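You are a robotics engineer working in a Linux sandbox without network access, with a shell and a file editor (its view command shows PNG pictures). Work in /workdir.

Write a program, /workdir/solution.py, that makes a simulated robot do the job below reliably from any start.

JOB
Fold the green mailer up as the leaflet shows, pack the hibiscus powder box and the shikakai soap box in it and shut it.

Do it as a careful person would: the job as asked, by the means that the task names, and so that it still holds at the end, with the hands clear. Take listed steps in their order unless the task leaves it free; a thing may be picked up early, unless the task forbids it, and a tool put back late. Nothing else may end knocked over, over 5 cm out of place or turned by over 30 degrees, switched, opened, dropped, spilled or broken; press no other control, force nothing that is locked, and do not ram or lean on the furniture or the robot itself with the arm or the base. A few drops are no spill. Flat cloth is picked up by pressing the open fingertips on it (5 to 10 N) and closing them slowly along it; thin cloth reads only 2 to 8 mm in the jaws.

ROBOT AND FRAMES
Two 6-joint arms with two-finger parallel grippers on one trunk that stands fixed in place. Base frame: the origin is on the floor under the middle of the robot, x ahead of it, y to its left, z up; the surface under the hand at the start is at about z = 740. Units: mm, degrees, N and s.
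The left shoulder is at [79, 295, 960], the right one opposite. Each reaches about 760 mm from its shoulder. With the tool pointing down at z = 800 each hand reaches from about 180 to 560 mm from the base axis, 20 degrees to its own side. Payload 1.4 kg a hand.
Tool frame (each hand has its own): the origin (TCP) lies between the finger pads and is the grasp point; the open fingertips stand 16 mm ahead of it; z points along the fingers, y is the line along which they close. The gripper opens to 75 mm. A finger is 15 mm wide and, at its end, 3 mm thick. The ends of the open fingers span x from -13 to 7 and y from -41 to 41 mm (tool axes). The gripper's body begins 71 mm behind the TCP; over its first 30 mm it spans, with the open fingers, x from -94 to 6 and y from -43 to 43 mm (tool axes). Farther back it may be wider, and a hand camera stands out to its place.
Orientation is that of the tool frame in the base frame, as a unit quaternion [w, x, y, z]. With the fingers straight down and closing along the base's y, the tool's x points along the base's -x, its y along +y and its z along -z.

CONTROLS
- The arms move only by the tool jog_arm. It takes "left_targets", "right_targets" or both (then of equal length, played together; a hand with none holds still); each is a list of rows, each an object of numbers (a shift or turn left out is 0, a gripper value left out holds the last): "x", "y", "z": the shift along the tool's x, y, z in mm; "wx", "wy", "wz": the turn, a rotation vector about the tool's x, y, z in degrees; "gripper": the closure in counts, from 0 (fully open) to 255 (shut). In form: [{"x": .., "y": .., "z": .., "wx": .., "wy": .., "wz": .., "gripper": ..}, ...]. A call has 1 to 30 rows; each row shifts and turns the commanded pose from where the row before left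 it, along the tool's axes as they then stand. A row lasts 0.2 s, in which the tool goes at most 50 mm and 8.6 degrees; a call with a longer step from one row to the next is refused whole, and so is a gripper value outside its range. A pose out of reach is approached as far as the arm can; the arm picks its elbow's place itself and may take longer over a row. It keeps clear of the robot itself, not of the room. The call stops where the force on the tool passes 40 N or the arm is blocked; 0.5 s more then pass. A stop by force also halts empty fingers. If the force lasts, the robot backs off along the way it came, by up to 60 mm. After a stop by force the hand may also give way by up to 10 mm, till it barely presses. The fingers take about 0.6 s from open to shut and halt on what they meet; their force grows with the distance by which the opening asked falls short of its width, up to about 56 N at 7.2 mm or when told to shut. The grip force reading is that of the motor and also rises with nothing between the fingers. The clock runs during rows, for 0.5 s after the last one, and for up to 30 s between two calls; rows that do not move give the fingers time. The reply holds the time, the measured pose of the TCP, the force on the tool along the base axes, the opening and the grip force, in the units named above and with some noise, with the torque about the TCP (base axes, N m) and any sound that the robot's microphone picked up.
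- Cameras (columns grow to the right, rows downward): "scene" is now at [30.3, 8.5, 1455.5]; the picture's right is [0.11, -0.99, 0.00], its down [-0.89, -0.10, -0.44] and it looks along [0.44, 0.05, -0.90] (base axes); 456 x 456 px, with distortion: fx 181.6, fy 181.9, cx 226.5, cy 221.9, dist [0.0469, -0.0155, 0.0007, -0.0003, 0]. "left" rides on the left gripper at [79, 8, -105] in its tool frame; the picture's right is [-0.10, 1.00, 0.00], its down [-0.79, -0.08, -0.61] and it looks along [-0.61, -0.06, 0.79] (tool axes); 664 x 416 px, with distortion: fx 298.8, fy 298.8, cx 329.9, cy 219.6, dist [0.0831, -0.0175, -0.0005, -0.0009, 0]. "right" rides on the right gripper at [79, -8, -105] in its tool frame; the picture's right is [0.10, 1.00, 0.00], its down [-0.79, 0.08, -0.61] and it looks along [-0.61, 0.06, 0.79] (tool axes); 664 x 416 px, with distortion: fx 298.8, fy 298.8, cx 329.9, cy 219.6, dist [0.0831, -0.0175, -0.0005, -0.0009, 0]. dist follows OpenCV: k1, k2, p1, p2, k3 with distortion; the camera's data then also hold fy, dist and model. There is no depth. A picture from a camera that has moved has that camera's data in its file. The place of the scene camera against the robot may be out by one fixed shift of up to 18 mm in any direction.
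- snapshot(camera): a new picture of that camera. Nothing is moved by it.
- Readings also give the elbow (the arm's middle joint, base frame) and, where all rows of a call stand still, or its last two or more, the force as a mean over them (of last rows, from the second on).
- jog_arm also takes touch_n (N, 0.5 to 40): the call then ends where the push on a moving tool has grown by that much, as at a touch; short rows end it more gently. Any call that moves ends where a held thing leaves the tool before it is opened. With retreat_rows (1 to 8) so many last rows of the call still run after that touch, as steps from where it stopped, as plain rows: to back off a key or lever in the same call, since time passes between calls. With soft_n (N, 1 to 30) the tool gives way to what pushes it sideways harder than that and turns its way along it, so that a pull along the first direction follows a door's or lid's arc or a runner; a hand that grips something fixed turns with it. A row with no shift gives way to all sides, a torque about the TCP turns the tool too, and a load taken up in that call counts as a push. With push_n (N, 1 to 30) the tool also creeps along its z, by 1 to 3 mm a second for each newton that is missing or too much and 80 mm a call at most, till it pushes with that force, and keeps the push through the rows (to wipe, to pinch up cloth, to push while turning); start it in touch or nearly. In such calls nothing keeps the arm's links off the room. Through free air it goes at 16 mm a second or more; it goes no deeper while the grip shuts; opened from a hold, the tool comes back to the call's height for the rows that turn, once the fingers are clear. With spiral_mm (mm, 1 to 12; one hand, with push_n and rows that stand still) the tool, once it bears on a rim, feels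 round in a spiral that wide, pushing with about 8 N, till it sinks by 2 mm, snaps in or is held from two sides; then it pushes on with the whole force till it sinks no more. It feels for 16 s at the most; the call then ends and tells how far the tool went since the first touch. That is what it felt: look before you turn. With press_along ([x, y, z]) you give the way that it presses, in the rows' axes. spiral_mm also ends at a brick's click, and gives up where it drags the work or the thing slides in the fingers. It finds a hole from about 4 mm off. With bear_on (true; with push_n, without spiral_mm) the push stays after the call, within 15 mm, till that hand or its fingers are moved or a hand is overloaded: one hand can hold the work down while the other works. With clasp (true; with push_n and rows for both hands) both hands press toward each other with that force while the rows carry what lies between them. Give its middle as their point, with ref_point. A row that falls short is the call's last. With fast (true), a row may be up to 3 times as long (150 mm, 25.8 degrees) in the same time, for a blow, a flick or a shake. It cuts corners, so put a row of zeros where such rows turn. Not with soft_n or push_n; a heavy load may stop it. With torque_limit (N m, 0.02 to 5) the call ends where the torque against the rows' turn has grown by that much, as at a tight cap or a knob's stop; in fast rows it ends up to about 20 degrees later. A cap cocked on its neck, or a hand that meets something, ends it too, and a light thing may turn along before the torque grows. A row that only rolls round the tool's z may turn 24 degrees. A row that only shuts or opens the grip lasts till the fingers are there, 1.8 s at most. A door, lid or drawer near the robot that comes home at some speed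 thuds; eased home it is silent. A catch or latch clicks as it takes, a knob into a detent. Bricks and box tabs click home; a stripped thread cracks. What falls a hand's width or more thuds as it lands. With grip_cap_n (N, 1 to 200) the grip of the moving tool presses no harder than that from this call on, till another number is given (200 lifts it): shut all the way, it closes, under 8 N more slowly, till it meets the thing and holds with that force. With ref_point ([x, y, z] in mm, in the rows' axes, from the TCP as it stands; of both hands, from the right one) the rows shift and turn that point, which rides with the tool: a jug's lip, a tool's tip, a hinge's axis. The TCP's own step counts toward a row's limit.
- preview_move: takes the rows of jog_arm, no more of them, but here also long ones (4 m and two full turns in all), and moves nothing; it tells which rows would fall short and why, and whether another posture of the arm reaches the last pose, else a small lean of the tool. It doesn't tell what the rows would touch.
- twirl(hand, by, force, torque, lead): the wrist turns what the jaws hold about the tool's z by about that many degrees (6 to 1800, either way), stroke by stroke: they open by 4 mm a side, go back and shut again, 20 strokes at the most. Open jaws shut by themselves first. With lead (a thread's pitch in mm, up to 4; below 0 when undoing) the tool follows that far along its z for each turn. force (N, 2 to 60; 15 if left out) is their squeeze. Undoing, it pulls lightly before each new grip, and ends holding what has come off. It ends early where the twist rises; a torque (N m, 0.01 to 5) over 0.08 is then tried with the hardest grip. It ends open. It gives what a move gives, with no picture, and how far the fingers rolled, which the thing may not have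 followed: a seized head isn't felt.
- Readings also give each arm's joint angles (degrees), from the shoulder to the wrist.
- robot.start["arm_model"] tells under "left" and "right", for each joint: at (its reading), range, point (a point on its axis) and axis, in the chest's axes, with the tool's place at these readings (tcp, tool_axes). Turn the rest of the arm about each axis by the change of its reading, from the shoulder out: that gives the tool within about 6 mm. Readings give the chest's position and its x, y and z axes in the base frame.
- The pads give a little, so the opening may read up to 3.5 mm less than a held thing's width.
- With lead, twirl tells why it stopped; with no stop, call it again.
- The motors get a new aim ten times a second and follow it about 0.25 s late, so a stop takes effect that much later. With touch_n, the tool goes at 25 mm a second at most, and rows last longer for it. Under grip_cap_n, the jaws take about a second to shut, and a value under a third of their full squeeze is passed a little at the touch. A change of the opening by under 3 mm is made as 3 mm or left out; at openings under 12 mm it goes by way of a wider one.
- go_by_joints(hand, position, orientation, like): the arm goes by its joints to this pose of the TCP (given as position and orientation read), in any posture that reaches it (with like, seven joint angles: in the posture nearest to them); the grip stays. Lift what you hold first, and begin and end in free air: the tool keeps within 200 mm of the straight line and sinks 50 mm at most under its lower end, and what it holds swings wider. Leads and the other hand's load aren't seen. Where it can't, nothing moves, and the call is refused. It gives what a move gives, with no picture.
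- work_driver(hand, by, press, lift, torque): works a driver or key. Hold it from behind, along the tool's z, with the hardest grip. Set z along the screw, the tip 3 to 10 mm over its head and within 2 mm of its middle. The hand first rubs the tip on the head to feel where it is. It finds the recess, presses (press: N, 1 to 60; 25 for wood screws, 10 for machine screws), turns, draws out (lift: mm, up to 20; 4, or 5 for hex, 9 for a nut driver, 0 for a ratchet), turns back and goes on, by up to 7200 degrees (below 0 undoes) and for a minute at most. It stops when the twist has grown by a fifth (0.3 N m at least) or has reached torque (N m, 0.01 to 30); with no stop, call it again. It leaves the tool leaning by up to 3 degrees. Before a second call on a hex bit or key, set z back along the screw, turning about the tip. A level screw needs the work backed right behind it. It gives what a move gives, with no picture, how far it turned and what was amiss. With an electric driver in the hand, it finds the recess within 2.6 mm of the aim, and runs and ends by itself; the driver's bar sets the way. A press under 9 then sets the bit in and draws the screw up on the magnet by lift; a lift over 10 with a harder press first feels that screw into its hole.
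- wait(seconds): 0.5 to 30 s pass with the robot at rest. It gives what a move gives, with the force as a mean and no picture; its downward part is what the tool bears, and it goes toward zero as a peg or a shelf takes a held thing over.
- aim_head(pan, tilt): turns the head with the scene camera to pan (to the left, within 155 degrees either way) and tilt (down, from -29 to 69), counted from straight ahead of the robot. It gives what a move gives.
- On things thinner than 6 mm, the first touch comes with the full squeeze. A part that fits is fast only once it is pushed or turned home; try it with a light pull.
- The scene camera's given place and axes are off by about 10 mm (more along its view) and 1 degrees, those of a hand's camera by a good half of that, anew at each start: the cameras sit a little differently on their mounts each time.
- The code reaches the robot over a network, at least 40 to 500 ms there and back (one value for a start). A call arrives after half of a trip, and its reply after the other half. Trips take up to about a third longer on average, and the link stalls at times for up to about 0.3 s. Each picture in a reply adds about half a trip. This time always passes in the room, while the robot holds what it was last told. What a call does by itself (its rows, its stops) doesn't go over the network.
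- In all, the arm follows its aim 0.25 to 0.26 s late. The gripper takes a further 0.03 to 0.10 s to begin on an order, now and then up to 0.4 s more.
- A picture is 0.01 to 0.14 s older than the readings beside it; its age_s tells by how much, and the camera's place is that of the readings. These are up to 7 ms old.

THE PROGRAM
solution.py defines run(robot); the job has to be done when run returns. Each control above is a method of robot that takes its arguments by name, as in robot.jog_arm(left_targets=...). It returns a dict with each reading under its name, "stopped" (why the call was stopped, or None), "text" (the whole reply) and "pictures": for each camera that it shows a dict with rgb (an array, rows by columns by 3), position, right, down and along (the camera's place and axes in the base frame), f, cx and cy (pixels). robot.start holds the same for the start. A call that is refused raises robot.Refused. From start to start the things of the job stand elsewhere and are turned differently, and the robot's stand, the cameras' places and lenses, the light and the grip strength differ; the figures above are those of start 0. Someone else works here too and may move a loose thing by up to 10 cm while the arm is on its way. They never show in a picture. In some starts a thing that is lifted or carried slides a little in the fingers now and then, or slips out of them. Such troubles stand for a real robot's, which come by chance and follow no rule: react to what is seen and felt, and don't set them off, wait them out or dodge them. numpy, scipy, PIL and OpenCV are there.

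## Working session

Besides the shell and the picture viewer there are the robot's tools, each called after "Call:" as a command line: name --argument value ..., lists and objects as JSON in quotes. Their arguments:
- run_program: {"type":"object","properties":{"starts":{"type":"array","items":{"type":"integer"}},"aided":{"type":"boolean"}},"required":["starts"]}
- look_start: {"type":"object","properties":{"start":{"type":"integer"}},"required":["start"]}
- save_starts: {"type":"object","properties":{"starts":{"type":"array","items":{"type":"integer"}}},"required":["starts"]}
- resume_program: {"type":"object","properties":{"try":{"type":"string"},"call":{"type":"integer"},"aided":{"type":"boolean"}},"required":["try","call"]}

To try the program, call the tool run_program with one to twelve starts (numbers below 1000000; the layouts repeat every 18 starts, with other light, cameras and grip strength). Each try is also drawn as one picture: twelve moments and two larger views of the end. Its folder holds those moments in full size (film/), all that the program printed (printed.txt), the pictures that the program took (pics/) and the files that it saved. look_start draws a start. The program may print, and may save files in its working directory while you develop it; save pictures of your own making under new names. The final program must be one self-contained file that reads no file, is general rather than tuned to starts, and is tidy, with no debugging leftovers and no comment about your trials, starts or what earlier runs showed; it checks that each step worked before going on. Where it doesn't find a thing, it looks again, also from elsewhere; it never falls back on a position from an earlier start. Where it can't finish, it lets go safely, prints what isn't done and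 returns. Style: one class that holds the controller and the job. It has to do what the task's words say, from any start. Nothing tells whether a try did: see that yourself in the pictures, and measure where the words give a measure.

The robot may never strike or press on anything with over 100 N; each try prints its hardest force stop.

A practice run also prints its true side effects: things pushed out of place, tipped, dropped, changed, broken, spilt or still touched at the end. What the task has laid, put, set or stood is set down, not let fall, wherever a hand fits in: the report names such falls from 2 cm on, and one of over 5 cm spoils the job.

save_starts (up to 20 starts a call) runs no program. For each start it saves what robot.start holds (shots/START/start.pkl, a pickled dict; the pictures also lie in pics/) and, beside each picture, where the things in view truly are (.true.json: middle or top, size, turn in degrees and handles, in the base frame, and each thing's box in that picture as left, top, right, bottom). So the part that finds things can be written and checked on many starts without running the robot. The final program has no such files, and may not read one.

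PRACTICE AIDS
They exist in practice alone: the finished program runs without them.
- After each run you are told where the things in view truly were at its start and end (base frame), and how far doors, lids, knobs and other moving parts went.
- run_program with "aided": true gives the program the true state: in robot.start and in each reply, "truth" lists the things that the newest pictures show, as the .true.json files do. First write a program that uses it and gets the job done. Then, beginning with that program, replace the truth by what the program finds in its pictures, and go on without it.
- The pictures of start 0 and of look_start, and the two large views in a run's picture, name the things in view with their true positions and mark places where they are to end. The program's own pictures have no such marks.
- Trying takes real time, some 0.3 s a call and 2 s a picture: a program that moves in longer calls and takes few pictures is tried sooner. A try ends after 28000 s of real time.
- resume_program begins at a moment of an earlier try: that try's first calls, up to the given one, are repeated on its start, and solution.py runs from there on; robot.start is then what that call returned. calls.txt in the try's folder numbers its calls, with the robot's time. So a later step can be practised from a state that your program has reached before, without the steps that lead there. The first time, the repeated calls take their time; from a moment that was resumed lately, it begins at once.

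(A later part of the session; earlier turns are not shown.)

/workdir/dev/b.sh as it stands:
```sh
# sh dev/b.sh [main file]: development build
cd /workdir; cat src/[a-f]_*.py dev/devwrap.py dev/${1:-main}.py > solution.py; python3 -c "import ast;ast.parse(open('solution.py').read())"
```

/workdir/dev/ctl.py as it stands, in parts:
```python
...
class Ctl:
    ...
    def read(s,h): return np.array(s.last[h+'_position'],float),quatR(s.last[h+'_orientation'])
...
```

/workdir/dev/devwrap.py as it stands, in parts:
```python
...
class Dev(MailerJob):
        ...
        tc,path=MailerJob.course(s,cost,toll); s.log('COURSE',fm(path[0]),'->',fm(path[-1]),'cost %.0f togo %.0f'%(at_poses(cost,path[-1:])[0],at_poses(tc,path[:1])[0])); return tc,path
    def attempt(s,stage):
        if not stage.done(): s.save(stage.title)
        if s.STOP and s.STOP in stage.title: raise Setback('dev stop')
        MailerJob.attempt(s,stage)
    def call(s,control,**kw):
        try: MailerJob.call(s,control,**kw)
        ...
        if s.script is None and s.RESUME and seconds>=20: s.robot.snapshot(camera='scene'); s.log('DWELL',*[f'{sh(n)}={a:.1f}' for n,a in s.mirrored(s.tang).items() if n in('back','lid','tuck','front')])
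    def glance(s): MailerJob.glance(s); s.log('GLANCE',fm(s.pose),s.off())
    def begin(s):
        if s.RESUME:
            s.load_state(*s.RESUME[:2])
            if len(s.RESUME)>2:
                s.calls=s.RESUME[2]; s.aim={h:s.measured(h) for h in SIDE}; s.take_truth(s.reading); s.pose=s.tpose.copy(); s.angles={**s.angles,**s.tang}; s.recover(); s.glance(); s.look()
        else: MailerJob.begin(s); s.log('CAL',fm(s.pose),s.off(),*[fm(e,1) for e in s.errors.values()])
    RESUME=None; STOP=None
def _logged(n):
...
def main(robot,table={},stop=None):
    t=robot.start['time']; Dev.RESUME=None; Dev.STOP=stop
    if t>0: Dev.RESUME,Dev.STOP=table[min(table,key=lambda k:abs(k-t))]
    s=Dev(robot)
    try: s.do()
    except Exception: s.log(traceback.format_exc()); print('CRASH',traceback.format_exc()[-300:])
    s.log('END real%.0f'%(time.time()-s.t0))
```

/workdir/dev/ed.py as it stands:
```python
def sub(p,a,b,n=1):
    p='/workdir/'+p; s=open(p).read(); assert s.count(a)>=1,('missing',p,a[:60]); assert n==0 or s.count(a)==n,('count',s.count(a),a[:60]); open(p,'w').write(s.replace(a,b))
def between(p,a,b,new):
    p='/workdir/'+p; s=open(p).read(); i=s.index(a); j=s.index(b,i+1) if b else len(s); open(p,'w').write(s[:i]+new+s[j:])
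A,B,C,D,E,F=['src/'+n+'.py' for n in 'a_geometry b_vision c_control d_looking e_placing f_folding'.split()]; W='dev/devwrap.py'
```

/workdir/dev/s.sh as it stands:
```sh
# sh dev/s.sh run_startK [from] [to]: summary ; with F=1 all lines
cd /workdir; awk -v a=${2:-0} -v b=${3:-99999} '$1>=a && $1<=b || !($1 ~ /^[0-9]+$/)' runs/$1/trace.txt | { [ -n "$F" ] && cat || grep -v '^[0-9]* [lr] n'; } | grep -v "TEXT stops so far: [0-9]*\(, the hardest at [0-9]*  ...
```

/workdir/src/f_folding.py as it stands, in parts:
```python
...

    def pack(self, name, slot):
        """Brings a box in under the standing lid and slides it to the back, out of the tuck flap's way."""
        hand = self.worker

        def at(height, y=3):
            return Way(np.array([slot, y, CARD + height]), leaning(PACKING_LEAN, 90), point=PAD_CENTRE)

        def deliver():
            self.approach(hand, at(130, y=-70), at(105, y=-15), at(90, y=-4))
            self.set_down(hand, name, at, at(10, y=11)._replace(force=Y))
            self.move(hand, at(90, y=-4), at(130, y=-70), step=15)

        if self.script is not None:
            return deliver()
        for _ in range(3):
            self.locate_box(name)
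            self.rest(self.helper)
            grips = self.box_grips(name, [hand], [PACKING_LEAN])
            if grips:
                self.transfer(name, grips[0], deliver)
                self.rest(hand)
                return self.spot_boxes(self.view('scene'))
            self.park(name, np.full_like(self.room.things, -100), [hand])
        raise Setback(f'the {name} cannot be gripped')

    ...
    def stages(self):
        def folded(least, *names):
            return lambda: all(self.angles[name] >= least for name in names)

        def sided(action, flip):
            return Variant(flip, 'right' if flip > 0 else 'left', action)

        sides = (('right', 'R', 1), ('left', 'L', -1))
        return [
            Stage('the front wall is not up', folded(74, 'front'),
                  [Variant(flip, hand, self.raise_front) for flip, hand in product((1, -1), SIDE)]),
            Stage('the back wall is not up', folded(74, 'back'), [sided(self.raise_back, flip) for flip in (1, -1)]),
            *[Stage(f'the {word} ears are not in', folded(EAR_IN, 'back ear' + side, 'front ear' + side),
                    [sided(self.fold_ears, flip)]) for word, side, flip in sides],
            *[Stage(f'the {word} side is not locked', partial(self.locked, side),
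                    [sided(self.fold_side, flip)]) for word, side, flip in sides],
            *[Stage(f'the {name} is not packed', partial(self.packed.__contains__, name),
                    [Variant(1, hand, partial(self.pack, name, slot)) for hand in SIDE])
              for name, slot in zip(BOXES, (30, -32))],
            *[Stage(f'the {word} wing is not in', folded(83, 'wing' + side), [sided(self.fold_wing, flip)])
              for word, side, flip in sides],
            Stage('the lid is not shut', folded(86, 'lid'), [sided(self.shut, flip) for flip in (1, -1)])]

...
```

```bash
cd /workdir; F=1 sh dev/s.sh 083_start11 433 520 | cut -c1-130; sh dev/s.sh 083_start11 520 | cut -c1-150
```

```text
433 SAVE the back wall is not up t1022 real0
433 COURSE 501,21,-105 -> 380,-80,-90 cost 100 togo 156
433 > carry
434 r n6 fly 252,-296,1011 e3 mv0.2,2.8,0.1   
435 l n14 g28,-62,110 e1,2,5 F-0,0,1 op31.9/0 mv0.2,2.8,0.1   
437 l n2 g28,-60,76 e1,3,4 F-0,0,-0 op31.9/0 mv0.2,2.8,0.1   
438 l n1 g28,-60,76 e-1,0,-1 F2,5,-1 op31.9/0 mv0.2,2.8,0.1   
439 l n1 g28,-60,76 e0,-1,-2 F-1,-3,-0 op31.9/0 mv0.2,2.8,0.1   
440 l n1 g28,-60,76 e-0,-1,-2 F-2,-3,-0 op31.9/0 mv0.2,2.8,0.1   
441 l n5 g28,-58,36 e0,1,4 F0,0,1 op31.9/0 mv0.2,2.8,0.1   
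442 l n4 g28,-57,36 e-0,0,3 F-1,-1,-0 op2.5/59 mv0.9,4.0,0.1   
443 l n17 g28,-57,36 e-2,6,4 F1,1,0 op2.5/58 mv-2.0,12.0,0.0   
444 l n9 g28,-57,114 e-4,3,-4 F-1,-1,-2 op30.4/0 mv-2.0,12.0,0.0   
445 l n16 fly 255,148,1019 e3 mv-2.0,12.0,0.0   
447 r n5 fly 347,-165,958 e4 mv-2.0,12.0,0.0   
448 LOOK 0.93 8s 388,-77,-90 mv1.0,3.8,-0.3 f=87 b=71 beR=87 feR=94 beL=84 feL=95
448 PREP back wall is n 388,-77,-90 -1 left leeway 12 24s
448 SAVE prepared t1051 real24
449 r n5 fly 250,-295,1011 e1 mv-1.0,3.8,0.3   
449 > hold_down
450 r n17 g-200,0,68 e-2,0,3 F0,1,-1 op0.0/41 mv-1.0,3.8,0.3   
452 r n2 g-200,0,14 e-2,-0,3 F0,0,1 op0.0/40 mv-1.0,3.8,0.3   
453 r n1 g-200,0,14 e-1,1,-0 F-1,1,1 op0.0/41 mv-1.0,3.8,0.3   
454 r n1 g-200,0,14 e0,-0,-1 F-1,-0,1 op0.0/41 mv-1.0,3.8,0.3   
455 r n1 g-200,0,14 e-0,-1,-1 F-0,0,1 op0.0/41 mv-1.0,3.8,0.3   
456 r n7 g-200,0,3 e-2,-0,1 F1,-1,16 op0.0/41 mv-1.0,3.8,0.3   
457 l n16 g183,110,153 e-1,2,2 F-0,-3,-1 op39.9/0 mv-1.0,3.8,0.3   
458 l n1 g161,106,142 e1,2,-5 F0,4,-0 op39.9/0 mv-1.0,3.8,0.3   
459 l n1 g161,106,142 e-0,1,3 F-0,7,-0 op39.9/0 mv-1.0,3.8,0.3   
460 l n1 g161,106,142 e-0,-1,-0 F0,2,-0 op39.9/0 mv-1.0,3.8,0.3   
461 l n1 g161,106,142 e0,-1,-0 F0,0,-1 op39.9/0 mv-1.0,3.8,0.3   
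462 l n5 g121,99,122 e-1,0,2 F-0,5,-1 op39.9/0 mv-1.0,3.8,0.3   
463 l n4 g121,99,122 e-0,1,3 F-0,-0,0 op2.7/12 mv-1.0,3.8,0.3 lift2,0   
464 l n24 fly 367,46,840 e74 mv0.0,-4.2,-1.7   
466 DWELL lid=-0.0 b=70.6 tuck=0.2 f=87.4
467 l n15 g121,65,129 e1,5,5 F-0,-4,0 op2.7/9 mv0.1,-5.2,-2.7 lift4,2 lid=21 oL=2  
468 l n5 g183,73,162 e-2,-1,-1 F-0,-1,-1 op39.9/0 mv0.1,-5.2,-2.7 lid=27 oL=0  
469 r n5 g-201,-1,74 e1,-1,-2 F1,-3,0 op0.0/41 mv0.1,-5.2,-2.7   
470 l n18 fly 364,46,917 e3 mv0.1,-5.2,-2.7   
472 l n9 fly 253,292,1010 e4 mv0.1,-5.2,-2.7 b=67  
473 r n16 fly 391,-118,892 e4 mv0.1,-5.2,-2.7   
475 r n11 fly 251,-297,1010 e2 mv0.1,-5.2,-2.7   
477 l n11 fly 309,-72,888 e3 mv-1.3,4.1,-0.3   
479 l n12 fly 254,294,1010 e5 mv-1.3,4.1,-0.3   
480 r n17 fly 478,-151,1028 e4 mv-1.3,4.1,-0.3   
481 LOOK 0.64 25s 380,-75,-87 mv-1.9,3.1,-0.5 f=87 b=81/67 lid=0/27 beR=88 feR=95 wR=-4/0 beL=82 feL=96
481 SAVE the right side is not locked t1160 real98
481 COURSE 380,-75,-87 -> 520,20,-105 cost 0 togo 57
481 > carry
482 r n16 fly 253,-295,1012 e3 mv1.9,3.1,0.5   
483 l n14 g28,-62,110 e-1,1,3 F-6,-3,-1 op31.9/0 mv1.9,3.1,0.5   
485 l n2 g28,-60,76 e1,2,5 F-0,0,1 op31.9/0 mv1.9,3.1,0.5   
486 l n1 g28,-60,76 e-0,0,-1 F-1,-1,1 op31.9/0 mv1.9,3.1,0.5   
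487 l n1 g28,-60,76 e-0,0,-1 F0,-0,1 op31.9/0 mv1.9,3.1,0.5   
488 l n1 g28,-60,76 e0,-0,-1 F-4,-3,-0 op31.9/0 mv1.9,3.1,0.5   
489 l n5 g28,-58,36 e1,0,2 F-0,1,1 op31.9/0 mv1.9,3.1,0.5   
490 l n4 g28,-57,36 e1,-1,1 F-1,-1,0 op2.1/58 mv1.9,3.1,0.5   
491 l n19 g28,-57,36 e1,-1,3 F2,5,-0 op2.1/58 mv1.4,2.4,1.0 lift2,2   
492 l n9 g28,-57,114 e0,-2,-7 F0,-1,-2 op30.2/0 mv1.7,1.5,1.0 b=69  
493 l n7 fly 424,143,1001 e3 mv1.7,1.5,1.0   
495 r n6 fly 414,-116,968 e3 mv1.7,1.5,1.0   
496 LOOK 0.74 8s 519,19,-105 mv0.8,2.3,0.6 f=87 b=92/69 lid=0/28 beR=81/87 feR=94 wR=-3/0 beL=81/83 feL=96 wL=-17/-0
496 PREP right side is  519,19,-105 1 right leeway 2 27s
496 SAVE prepared t1198 real124
497 l n11 fly 254,294,1009 e4 mv0.8,2.3,0.6   
497 > hold_front
498 l n17 g-42,-63,110 e-2,1,3 F-0,-2,0 op31.9/0 mv0.8,2.3,0.6   
500 l n2 g-42,-61,76 e-1,4,4 F-0,-1,1 op31.9/0 mv0.8,2.3,0.6   
501 l n1 g-42,-61,76 e-0,-1,-3 F-1,6,0 op31.9/0 mv0.8,2.3,0.6   
502 l n1 g-42,-61,76 e-1,-2,-4 F1,-1,-0 op31.9/0 mv0.8,2.3,0.6   
503 l n1 g-42,-61,76 e0,0,0 F0,1,-1 op31.9/0 mv0.8,2.3,0.6   
504 l n5 g-42,-58,36 e1,3,7 F-1,-6,1 op31.9/0 mv0.8,2.3,0.6   
505 l n4 g-42,-57,36 e1,2,7 F1,-2,0 op2.5/58 mv0.8,6.4,0.6   
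506 l n17 g-42,-57,43 e1,-1,-4 F-1,1,17 op2.5/58 mv0.8,6.4,0.6   
507 r n6 fly 460,-23,880 e3 mv0.8,6.4,0.6   
509 r n21 fly 493,-130,1007 e2 mv0.8,6.4,0.6   
510 LOOK 0.70 13s 523,18,-105 mv0.1,2.0,0.5 f=89 b=87/70 lid=0/28 tuck=12/0 beR=87 feR=94 wR=-3/0 beL=65/83 feL=94 wL=-20/-0
510 > pry innerR
511 r n21 g163,0,53 e-0,-1,3 F1,-1,-1 op71.0/0 mv0.1,2.0,0.5   
512 r n2 g163,0,12 e-1,-1,4 F1,-2,2 op71.0/0 mv0.1,2.0,0.5   
513 r n1 g163,0,12 e-1,-0,1 F-0,0,1 op71.0/0 mv0.1,2.0,0.5   
514 r n1 g163,0,12 e0,1,-1 F-0,-0,0 op71.0/0 mv0.1,2.0,0.5   
515 r n1 g163,0,12 e1,-0,-1 F-1,0,0 op71.0/0 mv0.1,2.0,0.5   
516 r n20 g163,0,3 e2,-4,-4 F1,-1,20 op70.8/0 mv0.1,2.0,0.5   
517 r n5 g163,0,3 e2,-5,-3 F1,2,20 op59.2/12 mv0.1,2.0,0.5   
518 r n4 g163,0,3 e3,-5,-3 F1,-0,20 op58.8/10 mv0.1,2.0,0.5   
519 r n7 g168,0,3 e-2,-4,-2 F1,-1,17 op58.6/8 mv0.1,2.0,0.5 iR=13  
520 r n4 g168,0,3 e-3,-3,-2 F2,-2,20 op58.2/7 mv0.1,2.0,0.5 iR=22  
528 LOOK 0.77 12s 523,17,-105 mv-0.5,2.0,0.6 f=88 b=87/70 lid=0/28 tuck=16/0 iR=8/10 beR=88 feR=95 wR=-7/0 beL=68/83 feL=93 wL=-19/-0
528 > crease_side
528 > take_edge innerR
543 LOOK 0.75 11s 521,18,-104 mv0.1,3.7,0.3 f=88 b=87/70 lid=0/28 tuck=19/0 oR=39 iR=12 beR=87 feR=95 wR=-8/0 beL=70/83 feL=95 wL=-9/0
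543 > roll_side
550 > seat_side
551 SETBACK the side wall is not in the jaws
551 > recover
561 LOOK 0.69 8s 522,17,-104 mv-0.7,3.0,0.3 f=87 b=89/71 lid=0/28 tuck=19/0 oR=51 tR=27 iR=66/64 beR=85 feR=95 wR=-8/0 beL=73/83 feL=94 wL=-9/0
561 COURSE 522,17,-104 -> 460,0,-120 cost 54 togo 93
561 > carry
574 LOOK 0.71 7s 465,-5,-120 mv-4.5,2.4,-0.2 f=87 b=90/72 lid=0/28 tuck=21/0 oR=51 tR=26 iR=63 beR=85 feR=97/95 beL=79/83 feL=93 wL=-10/0
574 PREP right side is  465,-5,-120 1 right leeway 10 22s
574 SAVE prepared t1396 real295
575 > hold_front
589 LOOK 0.69 15s 469,-3,-120 mv-0.4,2.6,-0.4 f=90 b=91/72 lid=118/28 tuck=22/0 oR=48/51 tR=28 iR=64 beR=82/86 feR=92/95 wR=-12/0 beL=79/83 feL=95 wL=
589 > roll_side
596 > seat_side
597 SETBACK the side wall is not in the jaws
597 > recover
624 > recover
647 > recover
670 > recover
693 > recover
695 > recover
697 END real548
```

```bash
cd /workdir; python3 - <<'E'
exec(open('/workdir/dev/ed.py').read())
sub(F,"partial(self.packed.__contains__, name),","partial(self.is_packed, name),")
sub(F,"    def pack(self, name, slot):","""    def is_packed(self, name):
        return name in self.packed

    def pack(self, name, slot):""")
sub(W,"""    def attempt(s,stage):
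""","""    def attempt(s,stage):
        if s.RESUME and s.FIRST:
            if s.FIRST not in stage.title: return
            s.FIRST=None
""")
sub(W,"RESUME=None; STOP=None","RESUME=None; STOP=None; FIRST=None")
sub(W,"Dev.RESUME,Dev.STOP=table","Dev.RESUME,Dev.FIRST,Dev.STOP=table")
E
cat > dev/main.py <<'E'

def run(robot): main(robot,{1022:(('081_start11',433),'right side','hibiscus'),1805:(('081_start2',717),'lid',None)})
E
sh dev/b.sh
```

```text
(no output)
```

Call:
resume_program --try "081_start2" --call 717 --aided true

```text
start 2: the program ran to its end; ended at 1976 s after 69 calls; force stops 0; side effects: none; picture: runs/084_start2/film.png
truly, at the start (base frame, mm): green mailer middle [307.0, -15.0, 741.0], turned -108.0 degrees; hibiscus powder box middle [332.0, 310.0, 749.0], turned -19.0 degrees; green mailer inside top [311.0, -16.0, 743.0], turned -108.0 degrees; shikakai soap box middle [278.0, 211.0, 749.0], turned -140.0 degrees; green mailer front wall middle [224.0, 12.0, 741.0], turned to 0.0 degrees (shut 90.0, open 0.0); green mailer right outer wall middle [269.0, -134.0, 741.0], turned to -0.0 degrees (shut 90.0, open 0.0); green mailer right front ear middle [190.0, -97.0, 741.0], turned to -0.0 degrees (shut 90.0, open 0.0); green mailer left inner wall middle [367.0, 170.0, 741.0], turned to 0.0 degrees (shut 90.0, open 0.0); green mailer back wall middle [391.0, -42.0, 741.0], turned to -0.0 degrees (shut 90.0, open 0.0); green mailer right wall top middle [258.0, -167.0, 741.0], turned to 0.0 degrees (shut 90.0, open 0.0); green mailer right back ear middle [355.0, -151.0, 741.0], turned to 0.0 degrees (shut 90.0, open 0.0); green mailer left wall top middle [356.0, 138.0, 741.0], turned to 0.0 degrees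 (shut 90.0, open 0.0); green mailer right inner wall middle [248.0, -199.0, 741.0], turned to 0.0 degrees (shut 90.0, open 0.0); green mailer left front ear middle [260.0, 121.0, 741.0], turned to -0.0 degrees (shut 90.0, open 0.0); green mailer left outer wall middle [346.0, 104.0, 741.0], turned to -0.0 degrees (shut 90.0, open 0.0); green mailer left back ear middle [425.0, 68.0, 741.0], turned to 0.0 degrees (shut 90.0, open 0.0)
truly, at the end (base frame, mm): green mailer right front ear middle [442.0, -171.0, 772.0], turned to 89.5 degrees (shut 90.0, open 0.0); green mailer right wall top middle [471.0, -160.0, 805.0], turned to 79.2 degrees (shut 90.0, open 0.0); green mailer front wall middle [387.0, -95.0, 773.0], turned to 89.2 degrees (shut 90.0, open 0.0); green mailer tuck flap middle [390.0, -94.0, 772.0], turned to 88.4 degrees (shut 90.0, open 0.0); green mailer right lid wing middle [469.0, -151.0, 779.0], turned to 92.2 degrees (shut 90.0, open 0.0); green mailer right inner wall middle [470.0, -156.0, 775.0], turned to 100.0 degrees (shut 90.0, open 0.0); green mailer right outer wall middle [473.0, -163.0, 773.0], turned to 89.7 degrees (shut 90.0, open 0.0); green mailer lid middle [440.0, -75.0, 802.0], turned to 91.2 degrees (shut 90.0, open 0.0); green mailer left wall top middle [409.0, 10.0, 805.0], turned to 80.7 degrees (shut 90.0, open 0.0); green mailer left outer wall middle [408.0, 13.0, 773.0], turned to 89.6 degrees (shut 90.0, open 0.0); green mailer left inner wall middle [410.0, 6.0, 775.0], turned to 98.5 degrees (shut 90.0, open 0.0); green mailer left lid wing middle [413.0, 1.0, 779.0], turned to 93.5 degrees (shut 90.0, open 0.0); folded uniform shorts middle [328.0, -617.0, 763.0], turned -90.0 degrees; green mailer back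 wall middle [493.0, -56.0, 773.0], turned to 91.2 degrees (shut 90.0, open 0.0); folded uniform shorts middle [316.0, -627.0, 747.0], turned -91.0 degrees
truly, parts that move: green mailer front wall turns from 90 (shut) to 0 (open) degrees: 0 at the start, 0 to 89.5 on the way, 89.2 at the end; green mailer right outer wall turns from 90 (shut) to 0 (open) degrees: -0 at the start, -0 to 89.7 on the way, 89.7 at the end; green mailer right front ear turns from 90 (shut) to 0 (open) degrees: -0 at the start, -0 to 89.5 on the way, 89.5 at the end; green mailer left inner wall turns from 90 (shut) to 0 (open) degrees: 0 at the start, 0 to 98.8 on the way, 98.5 at the end; green mailer back wall turns from 90 (shut) to 0 (open) degrees: -0 at the start, -0 to 91.2 on the way, 91.2 at the end; green mailer right wall top turns from 90 (shut) to 0 (open) degrees: 0 at the start, 0 to 79.3 on the way, 79.2 at the end; green mailer right back ear turns from 90 (shut) to 0 (open) degrees: 0 at the start, 0 to 89.5 on the way, 89.5 at the end; green mailer left wall top turns from 90 (shut) to 0 (open) degrees: 0 at the start, 0 to 80.7 on the way, 80.7 at the end
```

```bash
cd /workdir; ls runs | tail -1; F=1 sh dev/s.sh 084_start2 744 | cut -c1-130
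```

```text
084_start2
744 l n7 fly 244,14,972 e2 mv2.7,-5.6,0.6   
745 LOOK 0.81 8s 448,-76,-68 mv3.1,-3.8,0.1 f=92/89 b=89 tuck=43 oR=91 tR=82/79 iR=98 beR=90 feR=90 wR=94 oL=91 tL=82 iL=98 beL=90
745 > squeeze_flap tuck
746 l n12 g20,53,256 e-0,-3,0 F1,-1,-1 op40.0/0 mv3.1,-3.8,0.1   
747 l n1 g20,53,227 e-0,-2,-6 F-7,4,2 op40.0/0 mv3.1,-3.8,0.1   
748 l n1 g20,53,227 e-1,-1,-0 F0,-0,-2 op40.0/0 mv3.1,-3.8,0.1   
749 l n1 g20,53,227 e-1,0,1 F-6,4,0 op40.0/0 mv3.1,-3.8,0.1   
750 l n1 g20,53,227 e1,1,-1 F-2,1,1 op40.0/0 mv3.1,-3.8,0.1   
751 l n18 g20,44,180 e9,-7,-3 F-1,-0,5 op54.0/1 mv3.1,-3.8,0.1 b=91 lid=12 tuck=71  
752 l n7 g20,43,154 e7,-11,8 F2,-1,5 op39.4/1 mv3.1,-3.8,0.1 lid=3 tuck=110  
753 l n4 g20,46,146 e6,-9,4 F0,-0,4 op32.6/0 mv3.1,-3.8,0.1 lid=4 tuck=130  
754 l n2 g20,46,146 e5,-12,1 F2,-2,2 op32.6/1 mv2.7,-2.9,0.1 tuck=132  
755 r n11 g-42,-57,115 e2,-0,-6 F-0,-2,-1 op30.2/0 mv2.7,-2.9,0.1   
756 r n17 fly 252,-295,1006 e4 mv2.7,-2.9,0.1   
757 l n2 g20,37,145 e5,-9,-8 F-4,4,4 op32.8/2 mv2.7,-2.9,0.1 lid=9 tuck=141  
758 l n3 g20,27,142 e5,-5,-9 F-4,2,3 op32.8/2 mv2.7,-2.9,0.1 lid=12 tuck=143  
759 l n3 g20,17,137 e5,-2,-8 F-2,2,4 op32.9/2 mv3.1,-3.8,0.1 lid=18  
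760 l n3 g20,8,131 e5,-2,-8 F-2,2,1 op32.9/3 mv3.1,-3.8,0.1 lid=26  
761 l n3 g20,-0,124 e7,-4,-7 F-1,1,3 op32.9/2 mv4.2,-6.6,0.1 lid=33  
762 l n3 g20,-8,116 e7,-2,-5 F-3,2,1 op32.9/2 mv4.6,-7.5,0.1 lid=40  
763 l n3 g20,-14,107 e8,-1,-6 F0,0,3 op32.9/2 mv4.6,-7.5,0.1 lid=48  
764 l n3 g20,-19,98 e8,-0,-5 F-0,-1,4 op32.9/2 mv4.6,-7.5,0.1 lid=56  
765 l n3 g20,-23,87 e7,0,-5 F2,1,4 op32.9/2 mv3.3,-6.9,0.1 lid=64  
766 r n16 g-45,13,150 e-2,-4,-2 F-1,-2,1 op0.0/42 mv3.3,-6.9,0.1   
767 r n2 g-45,-6,108 e-1,-3,-5 F-1,4,1 op0.0/42 mv3.3,-6.9,0.1   
768 r n1 g-45,-6,108 e0,-2,-1 F-1,1,0 op0.0/42 mv3.3,-6.9,0.1   
769 r n1 g-45,-6,108 e-1,1,2 F-0,-1,-1 op0.0/42 mv3.3,-6.9,0.1   
770 r n1 g-45,-6,108 e-0,2,2 F-0,1,-0 op0.0/42 mv3.3,-6.9,0.1   
771 r n7 g-45,-12,95 e-3,7,1 F-0,4,2 op0.0/42 mv3.3,-6.9,0.1   
772 l n22 g55,-46,137 e1,0,1 F-1,-0,-0 op40.8/0 mv3.9,-5.6,1.1 tuck=105  
773 r n19 g-45,-18,62 e-4,8,4 F1,-2,15 op0.0/42 mv4.2,-6.6,2.1 lid=91 tuck=88  
775 DWELL f=89.2 b=91.2 lid=91.3 tuck=88.3
777 r n33 g-45,-17,79 e1,1,-3 F0,1,-1 op0.0/42 mv4.2,-6.6,2.1   
778 r n2 g-45,-6,137 e-0,2,-4 F1,-4,-1 op0.0/42 mv4.2,-6.6,2.1   
779 l n5 fly 419,49,976 e6 mv4.2,-6.6,2.1   
781 r n12 fly 408,-102,890 e4 mv4.2,-6.6,2.1   
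782 LOOK 0.81 6s 444,-73,-70 mv-0.3,-4.7,0.3 f=89 b=91 lid=90 tuck=89 oR=88 tR=82/79 iR=98 beR=90 feR=90 wR=94 [L] wL=94
782 > recover
783 l n14 fly 251,294,1007 e4 mv-0.3,-4.7,0.3   
784 r n7 fly 249,-294,1003 e7 mv-0.3,-4.7,0.3   
786 END real139
```

```bash
cd /workdir; ls; wc -l src/*.py; cat dev/main.py; cat dev/b.sh; ls runs | tail -5
```

```text
dev
geo.py
pics
runs
shots
solution.py
src
start0
   372 src/a_geometry.py
   381 src/b_vision.py
   420 src/c_control.py
   232 src/d_looking.py
   375 src/e_placing.py
   494 src/f_folding.py
     4 src/g_run.py
  2278 total

def run(robot): main(robot,{1022:(('081_start11',433),'right side','hibiscus'),1805:(('081_start2',717),'lid',None)})
# sh dev/b.sh [main file]: development build
cd /workdir; cat src/[a-f]_*.py dev/devwrap.py dev/${1:-main}.py > solution.py; python3 -c "import ast;ast.parse(open('solution.py').read())"
081_start13
081_start2
082_start2
083_start11
084_start2
```

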